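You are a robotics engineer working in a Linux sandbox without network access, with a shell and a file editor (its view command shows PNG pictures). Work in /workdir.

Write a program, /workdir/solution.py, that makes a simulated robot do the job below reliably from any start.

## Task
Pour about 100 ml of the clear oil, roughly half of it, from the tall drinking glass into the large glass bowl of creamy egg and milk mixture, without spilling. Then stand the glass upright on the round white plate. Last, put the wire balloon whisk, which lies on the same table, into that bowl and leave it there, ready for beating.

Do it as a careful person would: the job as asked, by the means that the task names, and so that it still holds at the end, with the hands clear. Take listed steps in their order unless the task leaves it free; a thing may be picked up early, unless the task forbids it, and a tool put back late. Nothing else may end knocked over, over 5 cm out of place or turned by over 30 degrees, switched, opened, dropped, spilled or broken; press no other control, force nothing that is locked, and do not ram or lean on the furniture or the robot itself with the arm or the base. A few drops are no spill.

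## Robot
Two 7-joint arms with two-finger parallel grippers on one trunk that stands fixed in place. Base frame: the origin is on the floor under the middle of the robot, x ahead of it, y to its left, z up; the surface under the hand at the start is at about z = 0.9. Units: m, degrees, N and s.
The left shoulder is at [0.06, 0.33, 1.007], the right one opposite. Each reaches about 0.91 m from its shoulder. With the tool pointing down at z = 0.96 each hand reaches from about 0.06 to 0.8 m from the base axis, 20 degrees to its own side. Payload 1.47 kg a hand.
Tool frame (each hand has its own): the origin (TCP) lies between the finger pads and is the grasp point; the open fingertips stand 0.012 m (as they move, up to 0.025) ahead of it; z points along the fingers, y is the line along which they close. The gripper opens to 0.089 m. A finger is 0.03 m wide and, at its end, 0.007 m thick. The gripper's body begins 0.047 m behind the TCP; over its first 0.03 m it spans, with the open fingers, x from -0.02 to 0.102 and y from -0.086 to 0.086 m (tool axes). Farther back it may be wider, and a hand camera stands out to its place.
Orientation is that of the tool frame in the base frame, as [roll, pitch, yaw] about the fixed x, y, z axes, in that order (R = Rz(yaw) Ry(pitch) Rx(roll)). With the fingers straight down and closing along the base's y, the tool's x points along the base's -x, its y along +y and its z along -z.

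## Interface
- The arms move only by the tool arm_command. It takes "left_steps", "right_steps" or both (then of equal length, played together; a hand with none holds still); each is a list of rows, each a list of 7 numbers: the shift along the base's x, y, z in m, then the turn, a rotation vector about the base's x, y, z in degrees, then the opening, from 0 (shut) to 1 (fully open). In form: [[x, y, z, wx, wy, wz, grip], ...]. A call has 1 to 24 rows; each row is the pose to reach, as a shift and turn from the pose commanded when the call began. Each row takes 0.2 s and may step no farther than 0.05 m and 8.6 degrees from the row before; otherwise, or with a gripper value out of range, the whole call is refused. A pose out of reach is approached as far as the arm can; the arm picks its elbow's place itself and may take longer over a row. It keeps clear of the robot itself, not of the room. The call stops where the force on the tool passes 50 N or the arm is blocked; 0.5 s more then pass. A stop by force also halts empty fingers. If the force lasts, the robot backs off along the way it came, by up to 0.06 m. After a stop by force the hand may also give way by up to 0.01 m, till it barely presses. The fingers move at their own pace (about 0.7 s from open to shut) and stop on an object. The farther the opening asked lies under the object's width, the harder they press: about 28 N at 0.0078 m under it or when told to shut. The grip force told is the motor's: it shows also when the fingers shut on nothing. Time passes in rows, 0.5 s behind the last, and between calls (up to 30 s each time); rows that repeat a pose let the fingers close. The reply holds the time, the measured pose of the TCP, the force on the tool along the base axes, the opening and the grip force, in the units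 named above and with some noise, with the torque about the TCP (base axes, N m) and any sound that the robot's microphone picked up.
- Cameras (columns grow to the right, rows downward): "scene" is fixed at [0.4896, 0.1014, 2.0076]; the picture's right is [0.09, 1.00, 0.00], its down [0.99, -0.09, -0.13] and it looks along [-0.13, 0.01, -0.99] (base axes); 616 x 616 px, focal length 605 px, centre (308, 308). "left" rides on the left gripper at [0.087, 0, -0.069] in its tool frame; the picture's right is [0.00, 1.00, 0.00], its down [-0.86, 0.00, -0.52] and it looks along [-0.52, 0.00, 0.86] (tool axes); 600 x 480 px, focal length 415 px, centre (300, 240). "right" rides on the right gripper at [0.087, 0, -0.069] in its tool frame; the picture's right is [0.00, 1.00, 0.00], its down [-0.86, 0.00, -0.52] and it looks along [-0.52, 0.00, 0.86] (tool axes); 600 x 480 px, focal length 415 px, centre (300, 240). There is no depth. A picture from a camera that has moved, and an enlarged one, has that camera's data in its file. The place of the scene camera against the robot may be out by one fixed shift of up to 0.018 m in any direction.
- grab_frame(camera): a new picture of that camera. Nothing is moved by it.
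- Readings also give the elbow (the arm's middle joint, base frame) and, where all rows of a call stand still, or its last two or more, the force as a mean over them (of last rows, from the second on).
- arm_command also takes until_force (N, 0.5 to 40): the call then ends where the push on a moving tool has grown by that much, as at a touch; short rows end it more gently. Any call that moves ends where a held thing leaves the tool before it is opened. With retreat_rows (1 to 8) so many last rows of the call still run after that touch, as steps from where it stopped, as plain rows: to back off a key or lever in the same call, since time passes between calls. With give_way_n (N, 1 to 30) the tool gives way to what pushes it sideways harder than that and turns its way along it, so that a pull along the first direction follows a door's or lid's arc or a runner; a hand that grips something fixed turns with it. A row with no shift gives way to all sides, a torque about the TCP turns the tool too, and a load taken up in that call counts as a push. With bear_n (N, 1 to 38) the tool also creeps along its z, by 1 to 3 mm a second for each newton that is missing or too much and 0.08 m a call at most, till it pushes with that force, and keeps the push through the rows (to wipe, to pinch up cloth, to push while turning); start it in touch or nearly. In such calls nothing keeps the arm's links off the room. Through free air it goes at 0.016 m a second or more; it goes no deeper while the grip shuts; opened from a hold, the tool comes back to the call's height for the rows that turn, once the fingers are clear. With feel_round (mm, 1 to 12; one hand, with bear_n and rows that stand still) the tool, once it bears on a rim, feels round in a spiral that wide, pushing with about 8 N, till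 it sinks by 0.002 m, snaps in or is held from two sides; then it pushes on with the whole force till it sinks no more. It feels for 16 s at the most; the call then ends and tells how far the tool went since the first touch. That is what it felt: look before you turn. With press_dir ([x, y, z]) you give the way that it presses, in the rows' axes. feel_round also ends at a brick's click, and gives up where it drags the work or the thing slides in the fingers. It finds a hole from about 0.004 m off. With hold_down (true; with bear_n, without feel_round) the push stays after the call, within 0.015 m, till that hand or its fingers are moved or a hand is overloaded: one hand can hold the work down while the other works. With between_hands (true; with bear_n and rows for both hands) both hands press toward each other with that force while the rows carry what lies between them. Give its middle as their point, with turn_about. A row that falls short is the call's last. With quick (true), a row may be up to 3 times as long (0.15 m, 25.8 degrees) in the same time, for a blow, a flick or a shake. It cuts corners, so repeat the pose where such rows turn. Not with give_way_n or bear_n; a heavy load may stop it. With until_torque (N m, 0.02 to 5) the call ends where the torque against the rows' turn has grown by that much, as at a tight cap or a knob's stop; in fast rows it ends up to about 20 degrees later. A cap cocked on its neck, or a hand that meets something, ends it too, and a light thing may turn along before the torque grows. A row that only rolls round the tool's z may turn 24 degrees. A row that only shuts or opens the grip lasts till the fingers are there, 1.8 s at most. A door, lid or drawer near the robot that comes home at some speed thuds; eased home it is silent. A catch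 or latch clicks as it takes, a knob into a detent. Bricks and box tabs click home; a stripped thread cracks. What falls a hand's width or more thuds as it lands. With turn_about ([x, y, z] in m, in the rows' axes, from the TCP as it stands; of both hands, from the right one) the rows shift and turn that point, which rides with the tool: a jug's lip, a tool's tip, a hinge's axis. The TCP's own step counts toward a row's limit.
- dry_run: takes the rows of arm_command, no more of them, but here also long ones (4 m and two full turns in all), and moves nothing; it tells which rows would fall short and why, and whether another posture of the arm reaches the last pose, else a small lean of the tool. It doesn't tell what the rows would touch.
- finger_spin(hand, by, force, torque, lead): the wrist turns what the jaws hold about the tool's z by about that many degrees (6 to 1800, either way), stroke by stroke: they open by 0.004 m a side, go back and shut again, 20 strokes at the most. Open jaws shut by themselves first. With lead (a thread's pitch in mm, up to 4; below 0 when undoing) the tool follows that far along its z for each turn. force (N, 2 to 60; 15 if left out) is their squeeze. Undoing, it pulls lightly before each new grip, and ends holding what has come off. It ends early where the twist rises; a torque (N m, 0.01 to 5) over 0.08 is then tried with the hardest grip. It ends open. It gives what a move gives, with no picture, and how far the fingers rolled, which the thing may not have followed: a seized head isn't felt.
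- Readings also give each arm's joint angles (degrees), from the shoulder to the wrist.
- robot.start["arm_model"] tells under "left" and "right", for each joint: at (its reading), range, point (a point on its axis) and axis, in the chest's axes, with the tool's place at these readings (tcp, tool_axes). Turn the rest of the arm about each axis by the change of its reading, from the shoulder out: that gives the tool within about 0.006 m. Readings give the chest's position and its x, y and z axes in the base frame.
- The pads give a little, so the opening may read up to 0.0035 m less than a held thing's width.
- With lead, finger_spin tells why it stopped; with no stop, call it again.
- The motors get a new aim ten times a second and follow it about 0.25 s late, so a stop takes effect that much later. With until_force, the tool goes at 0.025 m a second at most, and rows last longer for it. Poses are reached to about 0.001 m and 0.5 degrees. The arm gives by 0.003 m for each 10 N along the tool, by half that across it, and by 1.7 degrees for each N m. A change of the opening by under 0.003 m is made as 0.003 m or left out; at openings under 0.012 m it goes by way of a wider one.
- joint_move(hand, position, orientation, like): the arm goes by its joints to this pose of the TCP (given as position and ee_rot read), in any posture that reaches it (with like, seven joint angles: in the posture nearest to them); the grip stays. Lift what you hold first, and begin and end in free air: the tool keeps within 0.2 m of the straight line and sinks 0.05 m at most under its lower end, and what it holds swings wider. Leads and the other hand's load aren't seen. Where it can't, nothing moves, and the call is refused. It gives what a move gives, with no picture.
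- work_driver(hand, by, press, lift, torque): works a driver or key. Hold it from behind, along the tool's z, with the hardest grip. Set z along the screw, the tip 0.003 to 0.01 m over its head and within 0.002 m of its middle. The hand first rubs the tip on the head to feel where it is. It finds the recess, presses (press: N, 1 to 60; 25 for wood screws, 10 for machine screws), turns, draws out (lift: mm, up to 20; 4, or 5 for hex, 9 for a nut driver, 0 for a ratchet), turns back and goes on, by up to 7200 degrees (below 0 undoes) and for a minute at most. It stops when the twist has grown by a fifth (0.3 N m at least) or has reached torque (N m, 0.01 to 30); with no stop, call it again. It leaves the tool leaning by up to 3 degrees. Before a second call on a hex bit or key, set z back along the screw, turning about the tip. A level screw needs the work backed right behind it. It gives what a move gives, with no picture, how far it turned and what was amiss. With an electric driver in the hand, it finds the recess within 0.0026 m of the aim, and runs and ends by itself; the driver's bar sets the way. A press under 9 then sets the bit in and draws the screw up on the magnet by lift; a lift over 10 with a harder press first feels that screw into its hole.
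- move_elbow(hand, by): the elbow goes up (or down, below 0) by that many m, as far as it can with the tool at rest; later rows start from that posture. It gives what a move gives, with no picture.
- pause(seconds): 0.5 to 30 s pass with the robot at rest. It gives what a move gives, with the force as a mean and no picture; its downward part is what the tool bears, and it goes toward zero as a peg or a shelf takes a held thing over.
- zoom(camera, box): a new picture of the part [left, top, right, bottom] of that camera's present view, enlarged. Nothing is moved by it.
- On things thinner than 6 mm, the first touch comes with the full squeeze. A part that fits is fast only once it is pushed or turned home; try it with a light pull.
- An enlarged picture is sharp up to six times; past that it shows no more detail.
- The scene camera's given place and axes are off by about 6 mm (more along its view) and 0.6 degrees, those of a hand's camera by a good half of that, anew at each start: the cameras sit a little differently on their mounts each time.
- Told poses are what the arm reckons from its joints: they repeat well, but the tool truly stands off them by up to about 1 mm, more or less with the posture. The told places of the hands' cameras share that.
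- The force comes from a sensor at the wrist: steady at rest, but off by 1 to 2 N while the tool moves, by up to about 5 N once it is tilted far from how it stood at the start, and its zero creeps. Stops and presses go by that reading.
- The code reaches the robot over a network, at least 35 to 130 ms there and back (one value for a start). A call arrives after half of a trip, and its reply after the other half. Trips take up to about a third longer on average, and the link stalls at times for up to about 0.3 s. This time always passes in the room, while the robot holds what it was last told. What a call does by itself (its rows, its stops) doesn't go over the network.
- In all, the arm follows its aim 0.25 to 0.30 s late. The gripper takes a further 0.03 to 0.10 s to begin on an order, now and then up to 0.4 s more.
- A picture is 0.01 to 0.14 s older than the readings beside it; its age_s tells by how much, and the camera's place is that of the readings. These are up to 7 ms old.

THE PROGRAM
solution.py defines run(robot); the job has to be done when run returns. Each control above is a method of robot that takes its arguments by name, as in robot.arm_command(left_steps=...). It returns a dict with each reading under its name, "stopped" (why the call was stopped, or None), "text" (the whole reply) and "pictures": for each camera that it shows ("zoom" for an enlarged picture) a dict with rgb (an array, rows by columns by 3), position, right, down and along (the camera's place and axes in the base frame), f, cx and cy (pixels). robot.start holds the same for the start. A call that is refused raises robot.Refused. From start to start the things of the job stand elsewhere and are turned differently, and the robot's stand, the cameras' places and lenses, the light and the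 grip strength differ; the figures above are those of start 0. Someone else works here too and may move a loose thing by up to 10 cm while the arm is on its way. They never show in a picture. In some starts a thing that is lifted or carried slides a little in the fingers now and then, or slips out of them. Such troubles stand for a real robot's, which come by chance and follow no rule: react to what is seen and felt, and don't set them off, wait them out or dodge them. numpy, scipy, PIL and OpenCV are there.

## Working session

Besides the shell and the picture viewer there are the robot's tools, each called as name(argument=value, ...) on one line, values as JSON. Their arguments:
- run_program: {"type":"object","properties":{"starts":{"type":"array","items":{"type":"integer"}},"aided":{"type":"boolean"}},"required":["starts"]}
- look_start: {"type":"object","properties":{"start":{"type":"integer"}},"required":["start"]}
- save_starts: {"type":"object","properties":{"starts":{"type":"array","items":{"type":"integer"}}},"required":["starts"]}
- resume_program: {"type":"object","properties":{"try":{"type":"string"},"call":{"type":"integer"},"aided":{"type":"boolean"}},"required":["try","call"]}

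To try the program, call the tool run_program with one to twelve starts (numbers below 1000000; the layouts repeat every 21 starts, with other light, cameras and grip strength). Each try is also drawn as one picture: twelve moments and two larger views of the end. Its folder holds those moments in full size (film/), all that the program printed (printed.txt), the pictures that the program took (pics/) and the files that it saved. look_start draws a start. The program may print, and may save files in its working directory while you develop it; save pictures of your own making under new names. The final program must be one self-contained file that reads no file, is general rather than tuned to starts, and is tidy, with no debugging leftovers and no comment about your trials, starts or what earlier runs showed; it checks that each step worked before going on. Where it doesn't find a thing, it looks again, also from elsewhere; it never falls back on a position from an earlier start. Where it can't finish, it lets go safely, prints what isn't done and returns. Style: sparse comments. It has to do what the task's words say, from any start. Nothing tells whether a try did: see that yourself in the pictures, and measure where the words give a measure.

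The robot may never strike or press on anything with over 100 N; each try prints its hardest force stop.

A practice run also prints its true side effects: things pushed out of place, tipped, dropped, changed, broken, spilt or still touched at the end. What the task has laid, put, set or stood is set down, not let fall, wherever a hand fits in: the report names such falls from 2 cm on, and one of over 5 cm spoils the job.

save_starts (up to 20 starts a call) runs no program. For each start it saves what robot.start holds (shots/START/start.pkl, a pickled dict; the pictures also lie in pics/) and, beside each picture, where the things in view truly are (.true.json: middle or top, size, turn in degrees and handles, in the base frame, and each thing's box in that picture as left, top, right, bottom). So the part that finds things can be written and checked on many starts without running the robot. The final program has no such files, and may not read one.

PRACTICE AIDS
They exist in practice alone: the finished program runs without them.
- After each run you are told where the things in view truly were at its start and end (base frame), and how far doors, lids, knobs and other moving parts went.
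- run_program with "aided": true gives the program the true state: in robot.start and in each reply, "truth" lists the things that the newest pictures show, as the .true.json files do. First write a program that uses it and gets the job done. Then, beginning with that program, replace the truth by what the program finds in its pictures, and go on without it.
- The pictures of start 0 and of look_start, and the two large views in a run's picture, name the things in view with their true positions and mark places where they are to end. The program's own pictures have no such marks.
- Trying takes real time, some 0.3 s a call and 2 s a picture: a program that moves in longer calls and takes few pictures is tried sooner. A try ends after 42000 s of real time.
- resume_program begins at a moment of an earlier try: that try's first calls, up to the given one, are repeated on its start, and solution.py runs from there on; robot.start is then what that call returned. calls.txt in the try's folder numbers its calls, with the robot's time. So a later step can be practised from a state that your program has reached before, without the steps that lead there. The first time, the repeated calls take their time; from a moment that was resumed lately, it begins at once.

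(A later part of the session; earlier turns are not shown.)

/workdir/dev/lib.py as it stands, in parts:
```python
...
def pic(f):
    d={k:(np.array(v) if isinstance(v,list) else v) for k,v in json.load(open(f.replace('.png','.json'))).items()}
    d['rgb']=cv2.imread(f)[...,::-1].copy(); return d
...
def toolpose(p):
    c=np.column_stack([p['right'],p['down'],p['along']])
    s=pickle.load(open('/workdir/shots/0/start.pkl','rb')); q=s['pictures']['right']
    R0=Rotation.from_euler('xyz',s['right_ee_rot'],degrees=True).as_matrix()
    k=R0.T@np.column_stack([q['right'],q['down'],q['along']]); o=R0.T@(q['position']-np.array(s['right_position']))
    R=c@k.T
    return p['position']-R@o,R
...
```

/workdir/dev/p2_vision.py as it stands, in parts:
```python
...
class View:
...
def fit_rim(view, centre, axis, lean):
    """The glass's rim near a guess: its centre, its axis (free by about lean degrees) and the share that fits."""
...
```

```bash
cd /workdir; ls runs | tail -20; ls runs/010_start1 runs/010_start1/pics | head -120; cut -c1-200 runs/010_start1/printed.txt | head -150
```

```text
003_start0
004_start0
005_start0
006_start0
007_start0
008_start0
009_start0
009_start7
010_start1
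010_start2
010_start3
010_start4
010_start5
010_start6
runs/010_start1:
calls.txt
film
film.png
pics
printed.txt
solution.py

runs/010_start1/pics:
000_left.json
000_left.png
000_right.json
000_right.png
000_scene.json
000_scene.png
008_scene.json
008_scene.png
009_left.json
009_left.png
010_right.json
010_right.png
011_scene.json
011_scene.png
012_scene.json
012_scene.png
013_scene.json
013_scene.png
014_scene.json
014_scene.png
017_right.json
017_right.png
019_right.json
019_right.png
021_right.json
021_right.png
024_right.json
024_right.png
026_right.json
026_right.png
029_right.json
029_right.png
034_right.json
034_right.png
038_right.json
038_right.png
041_right.json
041_right.png
042_scene.json
042_scene.png
043_right.json
043_right.png
045_scene.json
045_scene.png
046_right.json
046_right.png
063_scene.json
063_scene.png
064_right.json
064_right.png
069_right.json
069_right.png
097_right.json
097_right.png
100_right.json
100_right.png
104_right.json
104_right.png
105_scene.json
105_scene.png
106_right.json
106_right.png
108_scene.json
108_scene.png
109_right.json
109_right.png
111_scene.json
111_scene.png
112_right.json
112_right.png
115_right.json
115_right.png
118_right.json
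118_right.png
125_scene.json
125_scene.png
126_scene.json
126_scene.png
127_scene.json
127_scene.png
128_scene.json
128_scene.png
130_left.json
130_left.png
132_left.json
132_left.png
135_left.json
135_left.png
137_left.json
137_left.png
141_scene.json
141_scene.png
142_left.json
142_left.png
144_scene.json
144_scene.png
145_left.json
145_left.png
147_left.json
147_left.png
150_left.json
150_left.png
154_left.json
154_left.png
  [0.0] REFUSED joint_move was refused: it found no way there; nothing moved
  [1.6]       TRUE glass [ 0.65  -0.17   0.954] {'yaw': -90.0, 'tilt': 0}
  [1.6]       TRUE bowl [0.7   0.05  0.952] {'yaw': -90.0, 'tilt': 0}
  [1.6]       TRUE plate [ 0.53 -0.31  0.91] {'yaw': -90.0, 'tilt': 0}
  [1.6]       TRUE whisk [0.551 0.33  0.922] {'yaw': 0.0, 'tilt': 5}
  [3.0] jump left [18.0, -54.5, -3.3, 107.7, -8.2, 107.1, -168.3] [  48.  -20.  -13.   95.   -4.  105. -146.]
  [3.0] REFUSED joint_move was refused: it found no way there; nothing moved
  [6.2] jump right [29.1, -55.0, -5.1, 107.3, -13.3, 108.9, -161.0] [  56.  -15.  -18.   90.   -5.  104. -142.]
  [6.2] mount left [-0.0009  0.001  -0.0059 -0.0148] 1.0
  [6.2] mount right [ 0.0068  0.0031 -0.0051  0.0179] 1.0
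  [6.2] spot glass 0.78 [ 0.6413 -0.1786] 0.0 0.7
  [6.2] spot bowl 0.91 [0.6945 0.0435] 0.0 0.7
  [6.2] spot plate 0.73 [ 0.5175 -0.3195] 0.0 0.7
  [6.2] shifts [[0.0104, 0.0041], [-0.003, 0.006], [0.0135, 0.006]]
  [6.2] vessels [[0.7, -0.408, 0.08, 1.0]]
  [6.2] spot whisk 0.42 [0.5553 0.3384] 1.5 0.7
  [6.2] spot glass 0.74 [ 0.6524 -0.1742] 1.5 0.14
  [6.2] spot bowl 0.86 [0.7035 0.0495] 1.5 0.14
  [6.2] spot plate 0.69 [ 0.528  -0.3135] 1.5 0.14
  [30.6] jump right [26.9, -23.1, 10.2, 133.7, -84.2, 47.7, 104.8] [ 29. -23.   8. 134. -85.  48. 105.]
  [30.6] enter glass right 3.5027623418166582 -15
  [30.6] spot glass 0.82 [ 0.6531 -0.1679] 1.5 0.14
  [30.6] rim [ 0.6529 -0.1683  1.0082] 1.0
  [32.8] at right [ 0.5224 -0.1337  1.0548] [25.5, -14.7, 13.9, 141.0, -97.1, 50.4, 125.5] miss [-0.0001 -0.0003 -0.0004] [0.0508 0.0899 0.0966]
  [32.8] rim [ 0.6526 -0.1694  1.0083] 1.0
  [34.7] at right [ 0.532  -0.1367  0.9654] [24.9, -2.4, 14.9, 142.8, -108.6, 55.6, 141.6] miss [0.0002 0.0003 0.0001] [-0.0256 -0.0967 -0.3   ]
  [34.7] rim [ 0.6524 -0.1701  1.0089] 0.9
  [36.2] at right [ 0.5895 -0.1537  0.9669] [21.0, 4.1, 11.2, 134.9, -114.9, 51.7, 141.4] miss [-0.0001 -0.0005  0.001 ] [ 0.0496 -0.1167  0.0897]
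  [36.2] rim [ 0.652  -0.1705  1.0085] 1.0
  [37.7] at right [ 0.647  -0.1692  0.9653] [17.7, 11.3, 8.5, 125.8, -119.7, 47.7, 140.9] miss [-0.0002  0.     -0.0002] [ 0.0748 -0.1233  0.0863]
  [37.7] rim [ 0.6516 -0.1706  1.0085] 0.97
  [39.6] grip glass 0.0756
  [41.0]       TRUE glass [ 0.65  -0.169  0.968] {'yaw': -90.0, 'tilt': 0}
  [41.0] at right [ 0.6469 -0.1686  0.9797] [17.6, 9.6, 8.5, 125.6, -118.2, 46.5, 139.0] miss [-0.0001  0.0006 -0.0006] [-0.1259  0.0335 -0.0827]
  [41.0] held glass [ 0.0433 -0.0007 -0.006 ] [ 0.9648  0.0073 -0.263 ] 0.97 0.0756
  [43.3]       TRUE glass [ 0.646 -0.17   1.071] {'yaw': -93.0, 'tilt': 4}
  [43.3] at right [ 0.6468 -0.1697  1.1   ] [16.1, -1.4, 7.8, 121.0, -103.2, 38.6, 118.7] miss [0.0007 0.0003 0.0004] [ 0.0252 -0.0066  0.0828]
  [44.8]       TRUE glass [ 0.646 -0.17   1.111] {'yaw': -93.0, 'tilt': 4}
  [44.8] at right [ 0.647  -0.1701  1.1399] [15.9, -3.8, 7.5, 118.4, -97.1, 37.1, 111.0] miss [ 0.0002 -0.0004  0.0003] [ 0.0252 -0.0066 -0.1351]
  [46.4] held glass [ 0.037   0.006  -0.0104] [ 0.6619  0.4114 -0.6266] 0.57 0.0781
  [46.4] oil_depth 0.0191 0.018 0.34
  [48.2]       TRUE glass [ 0.645 -0.169  1.09 ] {'yaw': -93.0, 'tilt': 4}
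  [48.2] at right [ 0.6458 -0.1697  1.1187] [16.0, -2.8, 7.8, 120.0, -100.3, 37.8, 115.1] miss [-0.001  -0.     -0.0009] [ 0.0252 -0.0066 -0.1351]
  [49.9] held glass [ 0.041   0.01   -0.0153] [ 0.5037  0.6537 -0.5648] 0.44 0.0781
  [49.9] oil_depth 0.0185 0.018 0.35
  [51.7]       TRUE glass [ 0.646 -0.169  1.071] {'yaw': -93.0, 'tilt': 4}
  [51.7] at right [ 0.6472 -0.1694  1.0998] [16.0, -1.3, 7.9, 120.9, -103.4, 38.6, 118.8] miss [0.0004 0.0003 0.0002] [ 0.0253  0.0967 -0.1316]
  [53.3] held glass [ 0.0341 -0.0069 -0.0132] [ 0.5408 -0.2984 -0.7865] 0.47 0.0781
  [53.3] oil_depth 0.0187 0.018 0.33
  [53.3] spot bowl 0.86 [0.7035 0.0495] 1.5 0.14
  [53.3] held glass [ 0.0308  0.0059 -0.011 ] [ 0.5393  0.358  -0.7623] 0.49 0.0781
  [53.3] best 2.3140331942634944 (-15, -1)
  [57.6]       TRUE glass [0.69  0.012 1.074] {'yaw': -94.0, 'tilt': 5}
  [57.6] at right [0.6875 0.0116 1.0995] [28.5, 24.2, 16.2, 90.4, -93.4, 58.3, 108.4] miss [-0.0002  0.0001 -0.0001] [-0.0002 -0.1034  0.3828]
  [57.6] spot bowl 0.64 [0.7035 0.0495] 1.5 0.14
  [57.6] held glass [ 0.0299 -0.0005  0.0012] [ 0.9815  0.0059 -0.1916] 0.98 0.0772
  [77.8] WEIGHT before -3.918 0.019
  [80.4]       TRUE glass [ 0.689 -0.002  1.081] {'yaw': -93.0, 'tilt': 17}
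  [80.4] at right [0.6845 0.0057 1.1036] [31.0, 24.4, 14.4, 91.4, -97.2, 62.9, 95.8] miss [-0.      0.0001 -0.0009] [-0.21    0.1202 -0.2471]
  [80.4] spot bowl 0.64 [0.7035 0.0495] 1.5 0.14
  [80.4] held glass [ 0.0327 -0.0003  0.0027] [ 0.9818  0.0076 -0.1896] 0.98 0.0769
  [82.9]       TRUE glass [ 0.686 -0.007  1.082] {'yaw': -93.0, 'tilt': 25}
  [82.9] at right [0.6821 0.0032 1.1035] [31.9, 25.0, 14.2, 90.8, -96.4, 65.5, 87.3] miss [ 0.0001 -0.0003  0.0006] [ 0.1163 -0.2861  0.1739]
  [88.4]       TRUE glass [ 0.684 -0.012  1.082] {'yaw': -91.0, 'tilt': 39}
  [92.5] at right [0.6817 0.0024 1.0961] [34.8, 27.8, 12.7, 89.4, -98.1, 71.0, 66.2] miss [-0.0002 -0.0007  0.0006] [ 0.0543  0.2024 -0.1445]
  [92.5] held glass [ 0.0324 -0.0012  0.002 ] [ 0.9811  0.0013 -0.1936] 0.89 0.0769
  [94.8] at right [0.6828 0.0038 1.0945] [35.1, 28.4, 12.5, 88.7, -98.1, 71.5, 63.2] miss [0.0002 0.0008 0.0002] [ 0.0048 -0.074  -0.1729]
  [105.9]       TRUE glass [ 0.686 -0.008  1.082] {'yaw': -93.0, 'tilt': 25}
  [105.9] at right [0.6822 0.0022 1.1027] [32.4, 24.9, 13.6, 91.1, -96.6, 65.4, 87.7] miss [-0.0003 -0.0004 -0.0006] [ 0.1873 -0.0459  0.2184]
  [112.0]       TRUE glass [0.692 0.01  1.072] {'yaw': -93.0, 'tilt': 1}
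  [112.0] at right [0.6853 0.0113 1.0952] [30.5, 23.9, 14.0, 93.0, -98.8, 59.1, 113.8] miss [ 0.0004 -0.0003 -0.0004] [-0.1834  0.0968 -0.2246]
  [113.0]       TRUE glass [0.693 0.011 1.077] {'yaw': -94.0, 'tilt': 5}
  [113.0] at right [0.6877 0.0121 1.1005] [29.1, 23.8, 15.0, 90.6, -93.1, 57.2, 108.5] miss [0.     0.0006 0.0009] [-0.1518 -0.0634 -0.1963]
  [132.7] WEIGHT after -3.773 0.012
  [132.7] TILT 51.599999999999866
  [134.6]       TRUE glass [0.696 0.011 1.129] {'yaw': -94.0, 'tilt': 1}
  [134.6] at right [0.6892 0.0119 1.1522] [30.1, 22.1, 14.5, 87.8, -94.3, 58.7, 105.6] miss [-0.0008  0.0007  0.0006] [0.002  0.0516 0.0533]
  [136.2] held glass [ 0.0323 -0.0006  0.0027] [ 0.9818  0.0077 -0.19  ] 0.97 0.0769
  [136.2] oil_depth 0.0439 0.0432 0.26
  [137.6]       TRUE glass [0.696 0.009 1.108] {'yaw': -94.0, 'tilt': 1}
  [137.6] at right [0.69   0.0106 1.1319] [30.2, 22.8, 14.0, 89.5, -96.0, 58.6, 108.4] miss [-0.     -0.0006  0.    ] [0.0433 0.1446 0.0514]
  [139.2] held glass [ 0.0322 -0.0004  0.0027] [ 0.9816  0.0078 -0.1908] 0.98 0.0769
  [139.2] oil_depth 0.0472 0.0472 0.27
  [140.7]       TRUE glass [0.696 0.01  1.088] {'yaw': -94.0, 'tilt': 1}
  [140.7] at right [0.6897 0.011  1.1111] [30.6, 23.8, 13.7, 91.0, -97.6, 58.9, 111.2] miss [-0.0003 -0.0002 -0.0009] [0.0802 0.136  0.0478]
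  [142.3] held glass [ 0.0321 -0.0009  0.0025] [ 0.9815  0.0074 -0.1915] 0.98 0.0769
  [142.3] oil_depth 0.0452 0.0447 0.3
  [142.3] FULL 302.4483279707292 POURED 112.1734555945693
Poured about 112 ml of 302 ml.
  [142.3] spot plate 0.66 [ 0.528  -0.3135] 1.5 0.14
  [142.3] held glass [ 0.0321 -0.0009  0.0025] [ 0.9814  0.0069 -0.1916] 0.98 0.0769
  [142.3] best 0.9694194551115853 -75
  [147.6]       TRUE glass [ 0.526 -0.312  1.089] {'yaw': -153.0, 'tilt': 1}
  [147.6] at right [ 0.5245 -0.3051  1.112 ] [27.4, 4.6, 7.4, 113.8, -70.9, 101.5, 122.1] miss [-0.0002  0.0003  0.    ] [-0.264   0.0126 -0.2355]
  [147.6] spot plate 0.45 [ 0.5295 -0.3135] 1.5 0.14
  [147.6] held glass [ 0.0329 -0.0007  0.002 ] [ 0.982   0.0069 -0.1887] 0.89 0.0769
  [150.0]       TRUE glass [ 0.528 -0.313  0.985] {'yaw': -154.0, 'tilt': 1}
  [150.0] at right [ 0.5264 -0.3058  1.0074] [27.0, 13.8, 7.0, 118.4, -70.2, 97.5, 135.0] miss [-0.0001 -0.0001  0.0003] [ 0.1801 -0.0741  0.1441]
  [150.0] spot plate 0.48 [ 0.5295 -0.315 ] 1.5 0.14
  [150.0] held glass [ 0.0325 -0.001   0.0019] [ 0.9821  0.0047 -0.1884] 0.98 0.0769
  [151.5]       TRUE glass [ 0.528 -0.313  0.972] {'yaw': -154.0, 'tilt': 1}
  [151.5] at right [ 0.5266 -0.3058  0.9942] [27.0, 15.2, 6.9, 118.6, -70.2, 96.9, 136.6] miss [ 0.0004  0.0002 -0.0003] [ 0.0789 -0.0856  0.1458]
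  [153.5]       TRUE glass [ 0.528 -0.313  0.961] {'yaw': -154.0, 'tilt': 1}
  [153.5] lower stopped in row 7 (right hand): the force on the tool changed by as much as was asked; the commanded pose now lies on the row's line, as far along as the tool got [ 0.5269 -0.3062  0.98
  [153.5] held glass [ 0.0317 -0.0009  0.0021] [ 0.9819  0.0046 -0.1893] 0.99 0.0769
  [153.5] stands [ 0.53   -0.3138  1.0143] [0.0018 0.0015 1.    ]
  [157.8] oil_depth 0.0445 0.0445 0.39
  [157.8] stood [ 0.5298 -0.3133  1.0142] [-0.0012 -0.0054  1.    ] 0.8166666666666667 FINAL 103.46656236872235
  [160.3] REFUSED joint_move was refused: it found no way there; nothing moved
  [162.3] REFUSED joint_move was refused: it found no way there; nothing moved
  [163.9] spot plate 0.65 [ 0.528  -0.3135] 1.5 0.14
  [163.9] spot glass 0.79 [ 0.522  -0.3183] 1.5 0.14
  [163.9] spot whisk 0.41 [0.5553 0.3379] 1.5 0.14
  [163.9] spot bowl 0.86 [0.7035 0.0495] 1.5 0.14
  [170.8] jump left [8.7, -27.0, -7.3, 122.7, -5.9, 53.4, 5.2] [ 11. -27.  -9. 123.  -7.  53.   6.]
  [170.8] enter whisk left 2.8049170442979077 60
  [170.8] spot whisk 0.48 [0.5513 0.3304] 0.0 0.14
  [170.8] handle [0.5507 0.3311 0.9218] -0.25284494668726726 0.69
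  [174.5] at left [0.4462 0.332  1.0614] [8.7, -42.0, -7.6, 148.4, -8.8, 42.9, 5.9] miss [ 0.0005  0.0005 -0.0006] [-0.2551  0.6017  0.0958]
  [174.5] handle [0.5516 0.3312 0.9226] -0.01044392750695907 0.72
  [176.6] at left [0.4462 0.3304 0.9827] [7.4, -37.3, -8.1, 158.5, -9.8, 29.0, 7.1] miss [-0.0004 -0.0008  0.0007] [ 0.0002 -0.2    -0.1104]
  [176.6] handle [0.5506 0.3317 0.921 ] 0.3769637375334064 0.7
  [179.2] at left [0.4455 0.3315 0.9321] [6.2, -31.4, -8.3, 163.9, -11.0, 17.8, 7.7] miss [-0.0001  0.0005  0.0001] [ 0.0015 -0.3     0.177 ]
  [179.2] handle [0.5506 0.3313 0.9216] 0.10957696536220467 0.69
  [181.7] grip whisk 0.0208
  [184.0]       TRUE whisk [0.551 0.331 1.072] {'yaw': 0.0, 'tilt': 5}
  [184.0] at left [0.4452 0.3313 1.0822] [8.2, -41.7, -6.7, 144.4, -7.4, 47.6, 5.7] miss [-0.0003 -0.0002  0.0001] [ 0.0872 -0.0998  0.1495]
  [184.0] spot bowl 0.86 [0.705  0.0495] 0.10957696536220467 0.14
  [184.0] held whisk [ 0.0868 -0.0001  0.059 ] [0.919  0.0041 0.3941] 0.82 0.0208
  [184.0] best 1.5001722671013387 -30
  [187.8]       TRUE whisk [0.658 0.076 1.108] {'yaw': -29.0, 'tilt': 25}
  [187.8] at left [0.5831 0.1193 1.17  ] [21.1, 28.8, 2.0, 43.3, -1.4, 108.2, -7.0] miss [-0.0001  0.0001 -0.0008] [ 0.0311  0.4273 -0.3907]
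  [187.8] spot bowl 0.77 [0.7035 0.0495] 0.10957696536220467 0.14
  [187.8] held whisk [0.0865 0.0001 0.0586] [0.9179 0.0048 0.3967] 0.8 0.0208
  [190.5]       TRUE whisk [0.655 0.076 1.045] {'yaw': -30.0, 'tilt': 29}
  [190.5] at left [0.5816 0.1191 1.1108] [20.3, 20.6, 2.3, 66.4, -0.7, 93.8, -7.4] miss [-0.0002 -0.0001  0.0006] [ 0.2533 -0.2315  0.1379]
  [190.5] held whisk [ 0.0849 -0.0001  0.0638] [0.8892 0.0031 0.4576] 0.73 0.0208
  [192.4]       TRUE whisk [0.657 0.076 1.012] {'yaw': -30.0, 'tilt': 25}
  [192.4] at left [0.5801 0.1212 1.0725] [19.9, 14.0, 2.3, 82.8, -0.5, 80.0, -7.6] miss [ 0.0004  0.0007 -0.0001] [-0.3402  0.0444 -0.0636]
  [195.6]       TRUE whisk [0.659 0.074 0.992] {'yaw': -30.0, 'tilt': 21}
  [195.6] lower stopped in row 13 (left hand): the force on the tool changed by as much as was asked; the commanded pose now lies on the row's line, as far along as the tool got [0.5806 0.1203 1.0465]
  [195.6] held whisk [0.0848 0.0007 0.0688] [0.8639 0.0086 0.5037] 0.75 0.0208
  [195.6] balloon [ 0.0305 -0.0179  0.0365] -27.246598782561076
  [197.7]       TRUE whisk [0.667 0.067 0.991] {'yaw': -31.0, 'tilt': 20}
  [199.5] at left [0.5758 0.1224 1.1369] [19.8, 16.1, 2.7, 69.3, -0.7, 91.5, -7.5] miss [-0.0003  0.0001  0.    ] [-0.  -0.   0.1]
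  [199.5] rests [0.658  0.0744 0.9751] 0.64
  [204.6] jump left [46.7, -56.7, -7.3, 106.7, -21.0, 112.7, -149.4] [  48.  -20.  -13.   95.   -4.  105. -146.]
  [206.5] balloon [ 0.0354 -0.0225  0.0404] -20.320862989782412
Done.
```

```bash
cd /workdir; cat dev/mont.py dev/lib.py; python3 dev/mont.py 3 runs/010_start1/pics/{026,029,034,043,046,100}_right.png
```

```text
import sys
from PIL import Image, ImageDraw
cols=int(sys.argv[1]); fs=sys.argv[2:]
sc=1.0
if fs[0].startswith('x'): sc=float(fs[0][1:]); fs=fs[1:]
ims=[Image.open(f).convert('RGB') for f in fs]
ims=[i.resize((int(i.width*sc),int(i.height*sc)),Image.LANCZOS) for i in ims]
w=max(i.width for i in ims); h=max(i.height for i in ims)
m=Image.new('RGB',(w*cols,h*((len(ims)+cols-1)//cols)))
for k,i in enumerate(ims):
    ImageDraw.Draw(i).text((3,3),'/'.join(fs[k].split('/')[-3:]),fill=(255,0,0)); m.paste(i,(w*(k%cols),h*(k//cols)))
m.save('/tmp/a.png')
note=print
exec(open('/workdir/dev/p1_head.py').read()+open('/workdir/dev/p2_vision.py').read()+open('/workdir/dev/p3_arm.py').read())
import pickle,json,time,glob
np.set_printoptions(precision=4,suppress=True,linewidth=170)
N={'glass':'drinking glass','bowl':'large glass mixing bowl','plate':'side plate','whisk':'balloon whisk'}
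def pic(f):
    d={k:(np.array(v) if isinstance(v,list) else v) for k,v in json.load(open(f.replace('.png','.json'))).items()}
    d['rgb']=cv2.imread(f)[...,::-1].copy(); return d
def start(i):
    s=pickle.load(open(f'/workdir/shots/{i}/start.pkl','rb'))
    return s,{t['name']:t for t in json.load(open(f'/workdir/shots/{i}/pics/000_scene.true.json'))['things']}
def mount(s,h):
    R=Rotation.from_euler('xyz',s[h+'_ee_rot'],degrees=True).as_matrix()
    return camera_mount(View(s['pictures'][h]),np.array(s[h+'_position']),R)
def toolpose(p):
    c=np.column_stack([p['right'],p['down'],p['along']])
    s=pickle.load(open('/workdir/shots/0/start.pkl','rb')); q=s['pictures']['right']
    R0=Rotation.from_euler('xyz',s['right_ee_rot'],degrees=True).as_matrix()
    k=R0.T@np.column_stack([q['right'],q['down'],q['along']]); o=R0.T@(q['position']-np.array(s['right_position']))
    R=c@k.T
    return p['position']-R@o,R
def dots(im,px,col=(255,0,0),r=1):
    for u in px: cv2.circle(im,(int(round(u[0])),int(round(u[1]))),r,col,-1)
def save(im,f='/tmp/a.png'): cv2.imwrite(f,np.ascontiguousarray(np.clip(im,0,255).astype(np.uint8)[...,::-1]))
```

View /tmp/a.png

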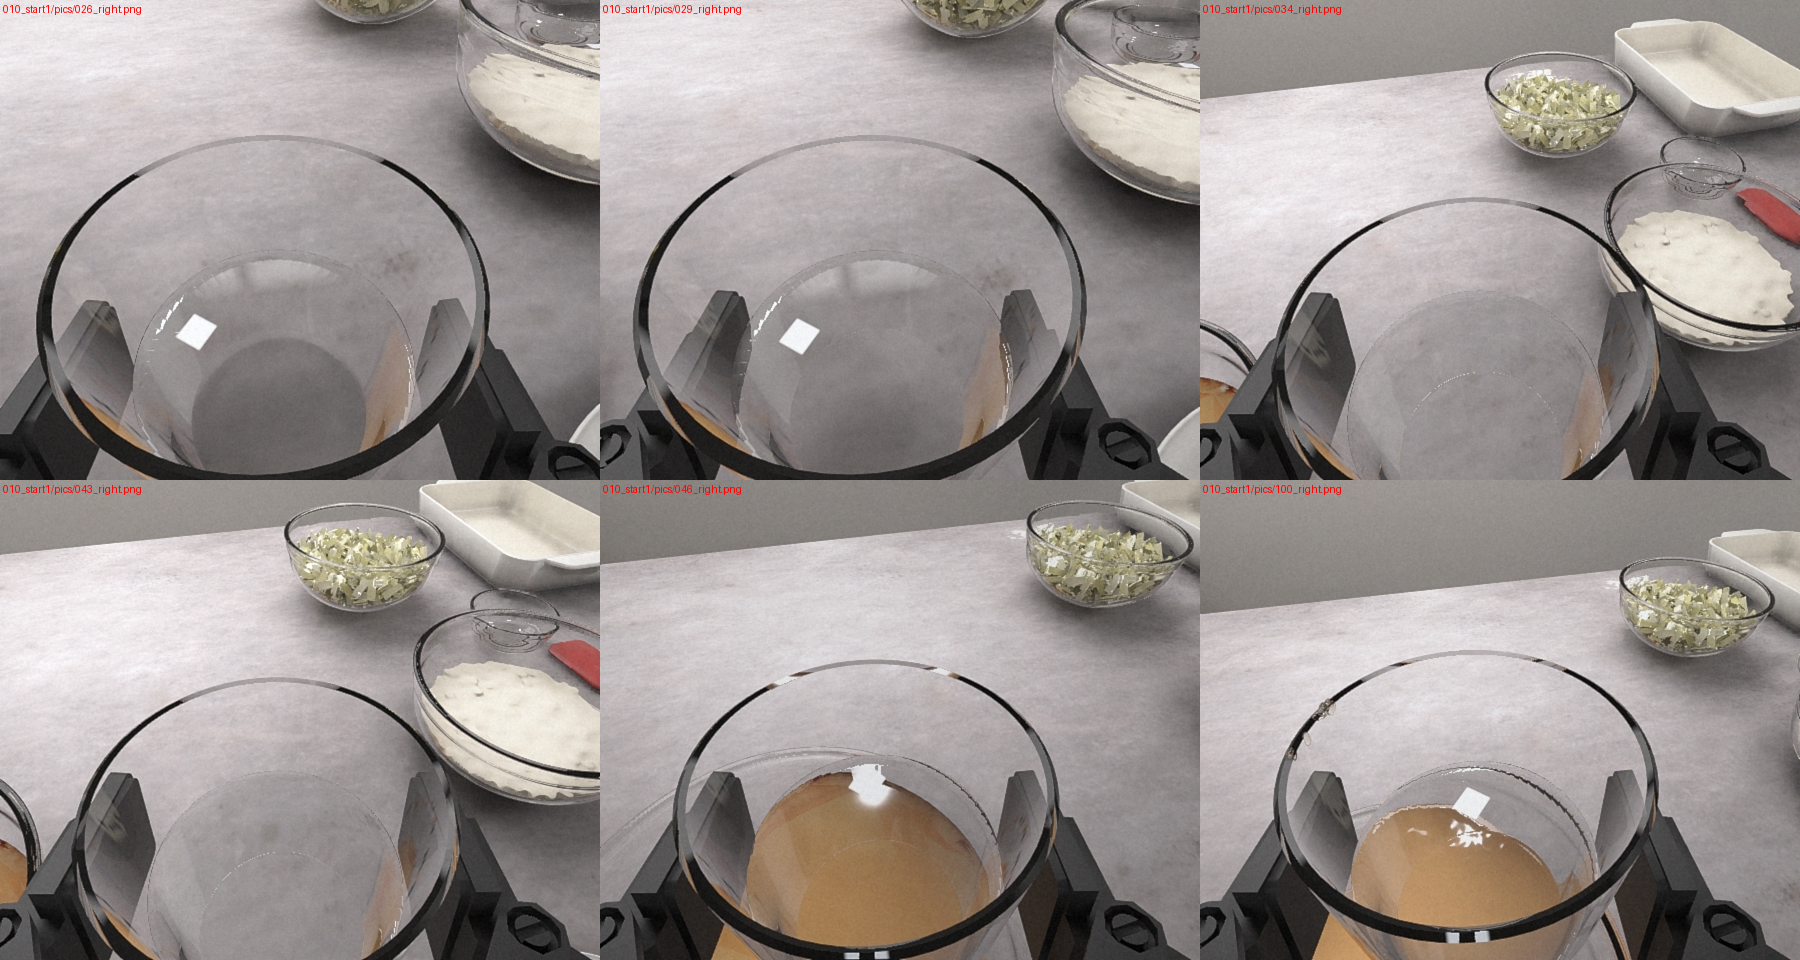

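```bash
cd /workdir; cat > /tmp/t1.py <<'E'
exec(open('/workdir/dev/lib.py').read())
m=np.array([ 0.0068,0.0031,-0.0051,0.0179])
hp,ha=np.array([ 0.0433,-0.0007,-0.006 ]),np.array([ 0.9648,0.0073,-0.263 ])
for n in ('029','034','038','041','043','046','064','069','097','100'):
    p=pic(f'/workdir/runs/010_start1/pics/{n}_right.png'); v=View(p,m); tcp,R=toolpose(p)
    t=time.time()
    for dx in (0,-0.008,-0.016,-0.024):
        c,a,s=fit_rim(v,tcp+R@(hp+[dx,0,0]),R@ha,5.0)
        print(n,dx,R.T@(c-tcp),R.T@a,round(s,2),round(time.time()-t,2))
E
python3 /tmp/t1.py
```

```text
029 0 [ 0.0425 -0.0007 -0.007 ] [ 0.9646  0.0076 -0.2637] 0.97 0.16
029 -0.008 [ 0.0425 -0.0007 -0.0071] [ 0.9643  0.0079 -0.2649] 0.96 0.4
029 -0.016 [ 0.0428 -0.0001 -0.0053] [ 0.971   0.0255 -0.2377] 0.73 0.78
029 -0.024 [ 0.0163  0.0011 -0.0001] [ 0.9792 -0.0395  0.1988] 0.44 1.09
034 0 [ 0.0436 -0.001  -0.0071] [ 0.9709  0.0191 -0.2399] 0.46 0.33
034 -0.008 [ 0.0248 -0.0009 -0.003 ] [ 0.9786  0.0005 -0.207 ] 0.91 0.59
034 -0.016 [ 0.0248 -0.0008 -0.003 ] [ 0.9785  0.0013 -0.2077] 0.92 0.78
034 -0.024 [ 0.0248 -0.0009 -0.003 ] [ 0.9785  0.0005 -0.2074] 0.94 0.99
038 0 [ 0.0361  0.0023 -0.0084] [ 0.7935  0.3235 -0.5156] 0.54 0.37
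038 -0.008 [ 0.025  -0.0008 -0.003 ] [ 0.9794 -0.0014 -0.2024] 0.93 0.6
038 -0.016 [ 0.025  -0.0008 -0.003 ] [ 0.9793 -0.0012 -0.203 ] 0.93 0.79
038 -0.024 [ 0.025  -0.0008 -0.003 ] [ 0.9794 -0.0015 -0.2026] 0.93 0.99
041 0 [ 0.034  -0.0041 -0.0091] [ 0.7743 -0.2679 -0.5737] 0.54 0.27
041 -0.008 [ 0.0248 -0.0009 -0.003 ] [ 0.9784 -0.0009 -0.2072] 0.94 0.48
041 -0.016 [ 0.0248 -0.0009 -0.003 ] [ 0.9784 -0.0012 -0.2076] 0.94 0.62
041 -0.024 [ 0.0248 -0.0009 -0.003 ] [ 0.9783 -0.0006 -0.2078] 0.95 0.84
043 0 [ 0.042  -0.0017 -0.0065] [ 0.9449 -0.0185 -0.3273] 0.48 0.45
043 -0.008 [ 0.0248 -0.0009 -0.003 ] [ 0.9786 -0.0002 -0.2065] 0.94 0.66
043 -0.016 [ 0.0249 -0.0009 -0.003 ] [ 0.9787 -0.0014 -0.2058] 0.96 0.9
043 -0.024 [ 0.0249 -0.0009 -0.003 ] [ 0.9789 -0.0005 -0.2051] 0.94 1.13
046 0 [ 0.0296 -0.0008  0.0004] [ 0.9813  0.0068 -0.1933] 0.95 0.3
046 -0.008 [ 0.0296 -0.0008  0.0004] [ 0.9813  0.0064 -0.1934] 0.97 0.49
046 -0.016 [ 0.0296 -0.0008  0.0004] [ 0.9813  0.0065 -0.1936] 0.95 0.68
046 -0.024 [ 0.0296 -0.0008  0.0004] [ 0.9813  0.0071 -0.1936] 0.98 0.89
064 0 [ 0.0319 -0.0008  0.0021] [ 0.9812  0.0069 -0.1928] 0.98 0.2
064 -0.008 [ 0.0319 -0.0008  0.0021] [ 0.9813  0.0064 -0.1928] 0.97 0.39
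064 -0.016 [ 0.0319 -0.0008  0.0021] [ 0.9812  0.0068 -0.1933] 0.98 0.61
064 -0.024 [ 0.0319 -0.0008  0.0021] [ 0.9811  0.0067 -0.1937] 0.98 0.85
069 0 [ 0.0319 -0.0009  0.0021] [ 0.9812  0.0031 -0.1941] 0.91 0.37
069 -0.008 [ 0.0319 -0.0009  0.0021] [ 0.9811  0.0031 -0.1945] 0.9 0.58
069 -0.016 [ 0.0319 -0.0009  0.0021] [ 0.9811  0.0028 -0.1946] 0.9 0.81
069 -0.024 [ 0.0319 -0.0009  0.0021] [ 0.9812  0.0036 -0.1941] 0.9 1.06
097 0 [ 0.0319 -0.0008  0.0021] [ 0.9814  0.0066 -0.1923] 0.97 0.24
097 -0.008 [ 0.0319 -0.0008  0.0021] [ 0.9815  0.0071 -0.1922] 0.98 0.4
097 -0.016 [ 0.0319 -0.0008  0.0021] [ 0.9814  0.0071 -0.1924] 0.98 0.7
097 -0.024 [ 0.032  -0.0008  0.0021] [ 0.9815  0.0068 -0.1919] 0.95 0.93
100 0 [ 0.032  -0.0008  0.0021] [ 0.9814  0.0072 -0.1923] 0.97 0.29
100 -0.008 [ 0.0319 -0.0008  0.0021] [ 0.9814  0.0074 -0.1926] 0.98 0.48
100 -0.016 [ 0.032  -0.0008  0.0021] [ 0.9814  0.0074 -0.1923] 0.95 0.68
100 -0.024 [ 0.032  -0.0008  0.0021] [ 0.9814  0.007  -0.1926] 0.95 0.92
```

```bash
cd /workdir; for s in 2 3 4 5 6; do echo == $s; grep -h "held glass\|oil_depth\|grip glass" runs/010_start$s/printed.txt | cut -c1-120; done | head -130
```

```text
== 2
  [36.5] grip glass 0.0755
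  [37.9] held glass [ 0.043   0.0008 -0.0062] [ 0.9689  0.0074 -0.2473] 0.96 0.0755
  [43.8] held glass [ 0.0427  0.0003 -0.0062] [ 0.9693  0.008  -0.2457] 0.95 0.0755
  [43.8] oil_depth 0.0406 0.0395 0.29
  [47.0] held glass [ 0.0428  0.0005 -0.0063] [ 0.9699  0.0072 -0.2433] 0.93 0.0755
  [47.0] oil_depth 0.0407 0.04 0.32
  [50.8] held glass [ 0.0432  0.001  -0.0061] [ 0.9696  0.0089 -0.2445] 0.95 0.0755
  [50.8] oil_depth 0.0404 0.0395 0.31
  [50.8] held glass [ 0.0432  0.001  -0.0061] [ 0.9699  0.0085 -0.2432] 0.94 0.0755
  [55.2] held glass [ 0.0422  0.0007 -0.0062] [ 0.9694  0.0084 -0.2455] 0.86 0.0755
  [79.7] held glass [ 0.0434  0.0009 -0.0064] [ 0.9689  0.0112 -0.2472] 0.91 0.0755
  [89.4] held glass [ 0.0438  0.0008 -0.0066] [ 0.9688  0.0063 -0.2476] 0.9 0.0755
  [133.0] held glass [ 0.043   0.001  -0.0062] [ 0.9706  0.0068 -0.2406] 0.89 0.0755
  [133.0] oil_depth 0.0688 0.0686 0.35
  [136.0] held glass [ 0.0427  0.0007 -0.006 ] [ 0.9705  0.0058 -0.2411] 0.9 0.0755
  [136.0] oil_depth 0.068 0.0676 0.31
  [138.8] held glass [ 0.0428  0.0011 -0.006 ] [ 0.9698  0.0065 -0.2439] 0.85 0.0755
  [138.8] oil_depth 0.0688 0.0686 0.22
  [138.8] held glass [ 0.0428  0.0011 -0.006 ] [ 0.97    0.0061 -0.2429] 0.84 0.0755
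  [144.2] held glass [ 0.0427  0.0013 -0.006 ] [ 0.9685  0.0073 -0.2489] 0.89 0.0755
  [146.6] held glass [ 0.043   0.0008 -0.0067] [ 0.9696  0.0077 -0.2446] 0.97 0.0755
  [149.8] held glass [ 0.0428  0.0009 -0.0067] [ 0.9695  0.0085 -0.2448] 0.98 0.0755
  [154.1] oil_depth 0.0699 0.069 0.16
== 3
  [34.2] grip glass 0.0753
  [35.5] held glass [ 0.0427 -0.0021 -0.0059] [ 0.9684 -0.0151 -0.2491] 0.94 0.0753
  [40.7] held glass [ 0.0432 -0.0021 -0.0061] [ 0.9691 -0.016  -0.2462] 0.84 0.0753
  [40.7] oil_depth 0.0398 0.0395 0.26
  [43.7] held glass [ 0.043  -0.0024 -0.0054] [ 0.9693 -0.0138 -0.2454] 0.9 0.0753
  [43.7] oil_depth 0.0397 0.04 0.27
  [46.7] held glass [ 0.043  -0.0022 -0.0056] [ 0.969  -0.0141 -0.2467] 0.93 0.0753
  [46.7] oil_depth 0.0397 0.0395 0.29
  [46.7] held glass [ 0.043  -0.0023 -0.0056] [ 0.9688 -0.0154 -0.2475] 0.91 0.0753
  [51.5] held glass [ 0.043  -0.0024 -0.0054] [ 0.9687 -0.0164 -0.2478] 0.92 0.0753
  [76.0] held glass [ 0.0437 -0.0021 -0.0057] [ 0.9684 -0.0161 -0.2487] 0.94 0.0753
  [85.9] held glass [ 0.0436 -0.0023 -0.0056] [ 0.9686 -0.014  -0.2483] 0.79 0.0753
  [130.2] held glass [ 0.0431 -0.0023 -0.0054] [ 0.9692 -0.0164 -0.2458] 0.93 0.0753
  [130.2] oil_depth 0.0682 0.0687 0.35
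  [133.1] held glass [ 0.043  -0.0025 -0.0057] [ 0.9689 -0.0148 -0.247 ] 0.92 0.0753
  [133.1] oil_depth 0.0673 0.0677 0.36
  [136.2] held glass [ 0.0431 -0.0022 -0.0057] [ 0.9695 -0.0144 -0.2448] 0.93 0.0753
  [136.2] oil_depth 0.067 0.0677 0.26
  [136.2] held glass [ 0.043  -0.0022 -0.0056] [ 0.9691 -0.0161 -0.2462] 0.94 0.0753
  [141.0] held glass [ 0.0425 -0.0021 -0.0061] [ 0.969  -0.0157 -0.2465] 0.86 0.0753
  [143.3] held glass [ 0.0429 -0.0017 -0.0056] [ 0.9685 -0.0166 -0.2483] 0.99 0.0753
  [146.8] held glass [ 0.043  -0.0019 -0.006 ] [ 0.969  -0.0158 -0.2465] 0.98 0.0753
  [150.9] oil_depth 0.0672 0.066 0.17
== 4
  [38.9] grip glass 0.0747
  [40.3] held glass [ 0.0428  0.0005 -0.0056] [ 0.9685  0.0019 -0.2491] 0.98 0.0747
  [45.6] held glass [ 0.0428  0.0005 -0.0055] [ 0.9694  0.0036 -0.2455] 0.84 0.0747
  [45.6] oil_depth 0.04 0.04 0.27
  [48.8] held glass [ 0.043   0.0005 -0.0057] [ 0.9693  0.0034 -0.2457] 0.94 0.0747
  [48.8] oil_depth 0.0399 0.04 0.29
  [51.9] held glass [ 0.0433  0.0003 -0.0054] [ 0.9699  0.0022 -0.2433] 0.94 0.0747
  [51.9] oil_depth 0.04 0.04 0.31
  [51.9] held glass [ 0.0433  0.0002 -0.0053] [ 0.97    0.0011 -0.2432] 0.95 0.0747
  [55.7] held glass [ 0.0424 -0.     -0.006 ] [ 0.9679  0.0025 -0.2514] 0.93 0.0747
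  [79.8] held glass [ 0.0427 -0.0001 -0.0053] [ 0.9676 -0.0071 -0.2524] 0.87 0.0747
  [89.4] held glass [ 0.0429  0.0001 -0.0056] [ 0.9665  0.0061 -0.2565] 0.83 0.0747
  [132.8] held glass [ 0.043   0.0002 -0.0056] [ 0.969   0.0021 -0.2471] 0.92 0.0747
  [132.8] oil_depth 0.0668 0.0675 0.39
  [135.6] held glass [ 0.0431  0.0004 -0.0058] [ 0.9689  0.0021 -0.2474] 0.93 0.0747
  [135.6] oil_depth 0.0663 0.066 0.4
  [138.6] held glass [ 0.0429  0.0003 -0.0059] [ 0.9675 -0.0001 -0.253 ] 0.95 0.0747
  [138.6] oil_depth 0.0655 0.0655 0.29
  [138.6] held glass [ 0.043   0.0003 -0.006 ] [ 0.9671 -0.0009 -0.2545] 0.96 0.0747
  [143.5] held glass [ 0.043   0.0013 -0.0047] [ 0.9695  0.0035 -0.2452] 0.78 0.0747
  [145.9] held glass [ 0.0433  0.0013 -0.0046] [ 0.9686  0.0015 -0.2488] 0.97 0.0747
  [149.3] held glass [ 0.0432  0.0012 -0.0052] [ 0.9682 -0.001  -0.2503] 0.93 0.0747
  [153.5] oil_depth 0.0672 0.0665 0.19
== 5
  [41.2] grip glass 0.0757
  [42.5] held glass [ 0.043   0.0003 -0.0067] [ 0.9683  0.0032 -0.2499] 0.99 0.0757
  [47.9] held glass [ 0.0429  0.0008 -0.0062] [ 0.9692  0.006  -0.2464] 0.96 0.0757
  [47.9] oil_depth 0.0399 0.04 0.25
  [51.0] held glass [ 0.0426  0.0007 -0.0062] [ 0.9693  0.0055 -0.2458] 0.92 0.0757
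  [51.0] oil_depth 0.0402 0.04 0.28
  [54.3] held glass [ 0.0429  0.0005 -0.0064] [ 0.9688  0.0002 -0.2478] 0.93 0.0757
  [54.3] oil_depth 0.0402 0.0395 0.24
  [54.3] held glass [ 0.0429  0.0007 -0.0065] [ 0.9681  0.0045 -0.2505] 0.96 0.0757
  [58.0] held glass [ 0.0429  0.0012 -0.0065] [ 0.9687  0.0015 -0.2482] 0.99 0.0757
  [83.2] held glass [ 0.0425  0.0002 -0.0066] [ 0.9666 -0.0062 -0.2564] 0.94 0.0757
  [92.9] held glass [ 0.0429 -0.0002 -0.0066] [ 0.9707  0.0071 -0.2401] 0.85 0.0757
  [137.5] held glass [ 0.0433  0.0007 -0.0065] [ 0.9694  0.0019 -0.2453] 0.97 0.0757
  [137.5] oil_depth 0.0679 0.0687 0.31
  [140.4] held glass [ 0.0428  0.001  -0.0065] [ 0.9689  0.0029 -0.2473] 0.98 0.0757
  [140.4] oil_depth 0.0661 0.0667 0.27
  [143.6] held glass [ 0.0429  0.0007 -0.0062] [ 0.9686  0.0022 -0.2485] 0.96 0.0757
  [143.6] oil_depth 0.0682 0.0677 0.16
  [143.6] held glass [ 0.0429  0.0007 -0.0062] [ 0.9687  0.0022 -0.2482] 0.96 0.0757
  [148.6] held glass [ 0.043  -0.0007 -0.0066] [ 0.9698  0.0009 -0.2441] 0.87 0.0757
  [151.0] held glass [ 0.0427 -0.0001 -0.0062] [ 0.9679 -0.0017 -0.2515] 0.97 0.0757
  [154.6] held glass [ 0.043  -0.0006 -0.0067] [ 0.9674 -0.0019 -0.2531] 1.0 0.0757
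  [158.9] oil_depth 0.0678 0.067 0.12
== 6
  [39.9] grip glass 0.0757
  [41.0] held glass [ 0.043  -0.0005 -0.0063] [ 0.968   0.0008 -0.2508] 0.9 0.0757
  [46.5] held glass [ 0.0429 -0.0005 -0.0061] [ 0.9681  0.0011 -0.2507] 0.94 0.0757
  [46.5] oil_depth 0.0398 0.0395 0.32
  [49.5] held glass [ 0.0432 -0.0005 -0.0062] [ 0.9681  0.0012 -0.2506] 0.95 0.0757
  [49.5] oil_depth 0.0398 0.0395 0.37
  [52.7] held glass [ 0.0428 -0.0006 -0.0062] [ 0.967   0.0002 -0.2549] 0.91 0.0757
  [52.7] oil_depth 0.0397 0.0395 0.34
  [52.7] held glass [ 0.0428 -0.0009 -0.0065] [ 0.9664 -0.0061 -0.2571] 0.92 0.0757
  [56.6] held glass [ 0.0431 -0.0005 -0.0062] [ 0.9681 -0.0049 -0.2506] 0.92 0.0757
  [80.8] held glass [ 0.0433 -0.001  -0.0064] [ 0.9663 -0.0039 -0.2575] 0.92 0.0757
  [90.5] held glass [ 0.0436 -0.0009 -0.0068] [ 0.9671 -0.0011 -0.2542] 0.88 0.0757
  [133.7] held glass [ 0.0433 -0.0009 -0.0064] [ 0.9679 -0.0063 -0.2513] 0.96 0.0757
  [133.7] oil_depth 0.0674 0.0683 0.36
  [136.6] held glass [ 0.0433 -0.0011 -0.0063] [ 0.9676 -0.0076 -0.2525] 0.97 0.0757
  [136.6] oil_depth 0.0668 0.0678 0.4
  [139.8] held glass [ 0.0431 -0.0007 -0.0061] [ 0.9678 -0.0064 -0.2517] 0.92 0.0757
  [139.8] oil_depth 0.0661 0.0663 0.38
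  [139.8] held glass [ 0.0431 -0.0008 -0.0061] [ 0.968  -0.0059 -0.251 ] 0.95 0.0757
  [145.0] held glass [ 0.0435  0.0001 -0.0059] [ 0.9687  0.0032 -0.2481] 0.9 0.0757
  [147.4] held glass [ 0.0429  0.0006 -0.0056] [ 0.9672 -0.0024 -0.254 ] 0.98 0.0757
  [151.0] held glass [ 0.0431  0.0004 -0.0062] [ 0.9674  0.001  -0.2531] 0.97 0.0757
  [155.3] oil_depth 0.0678 0.0675 0.19
```

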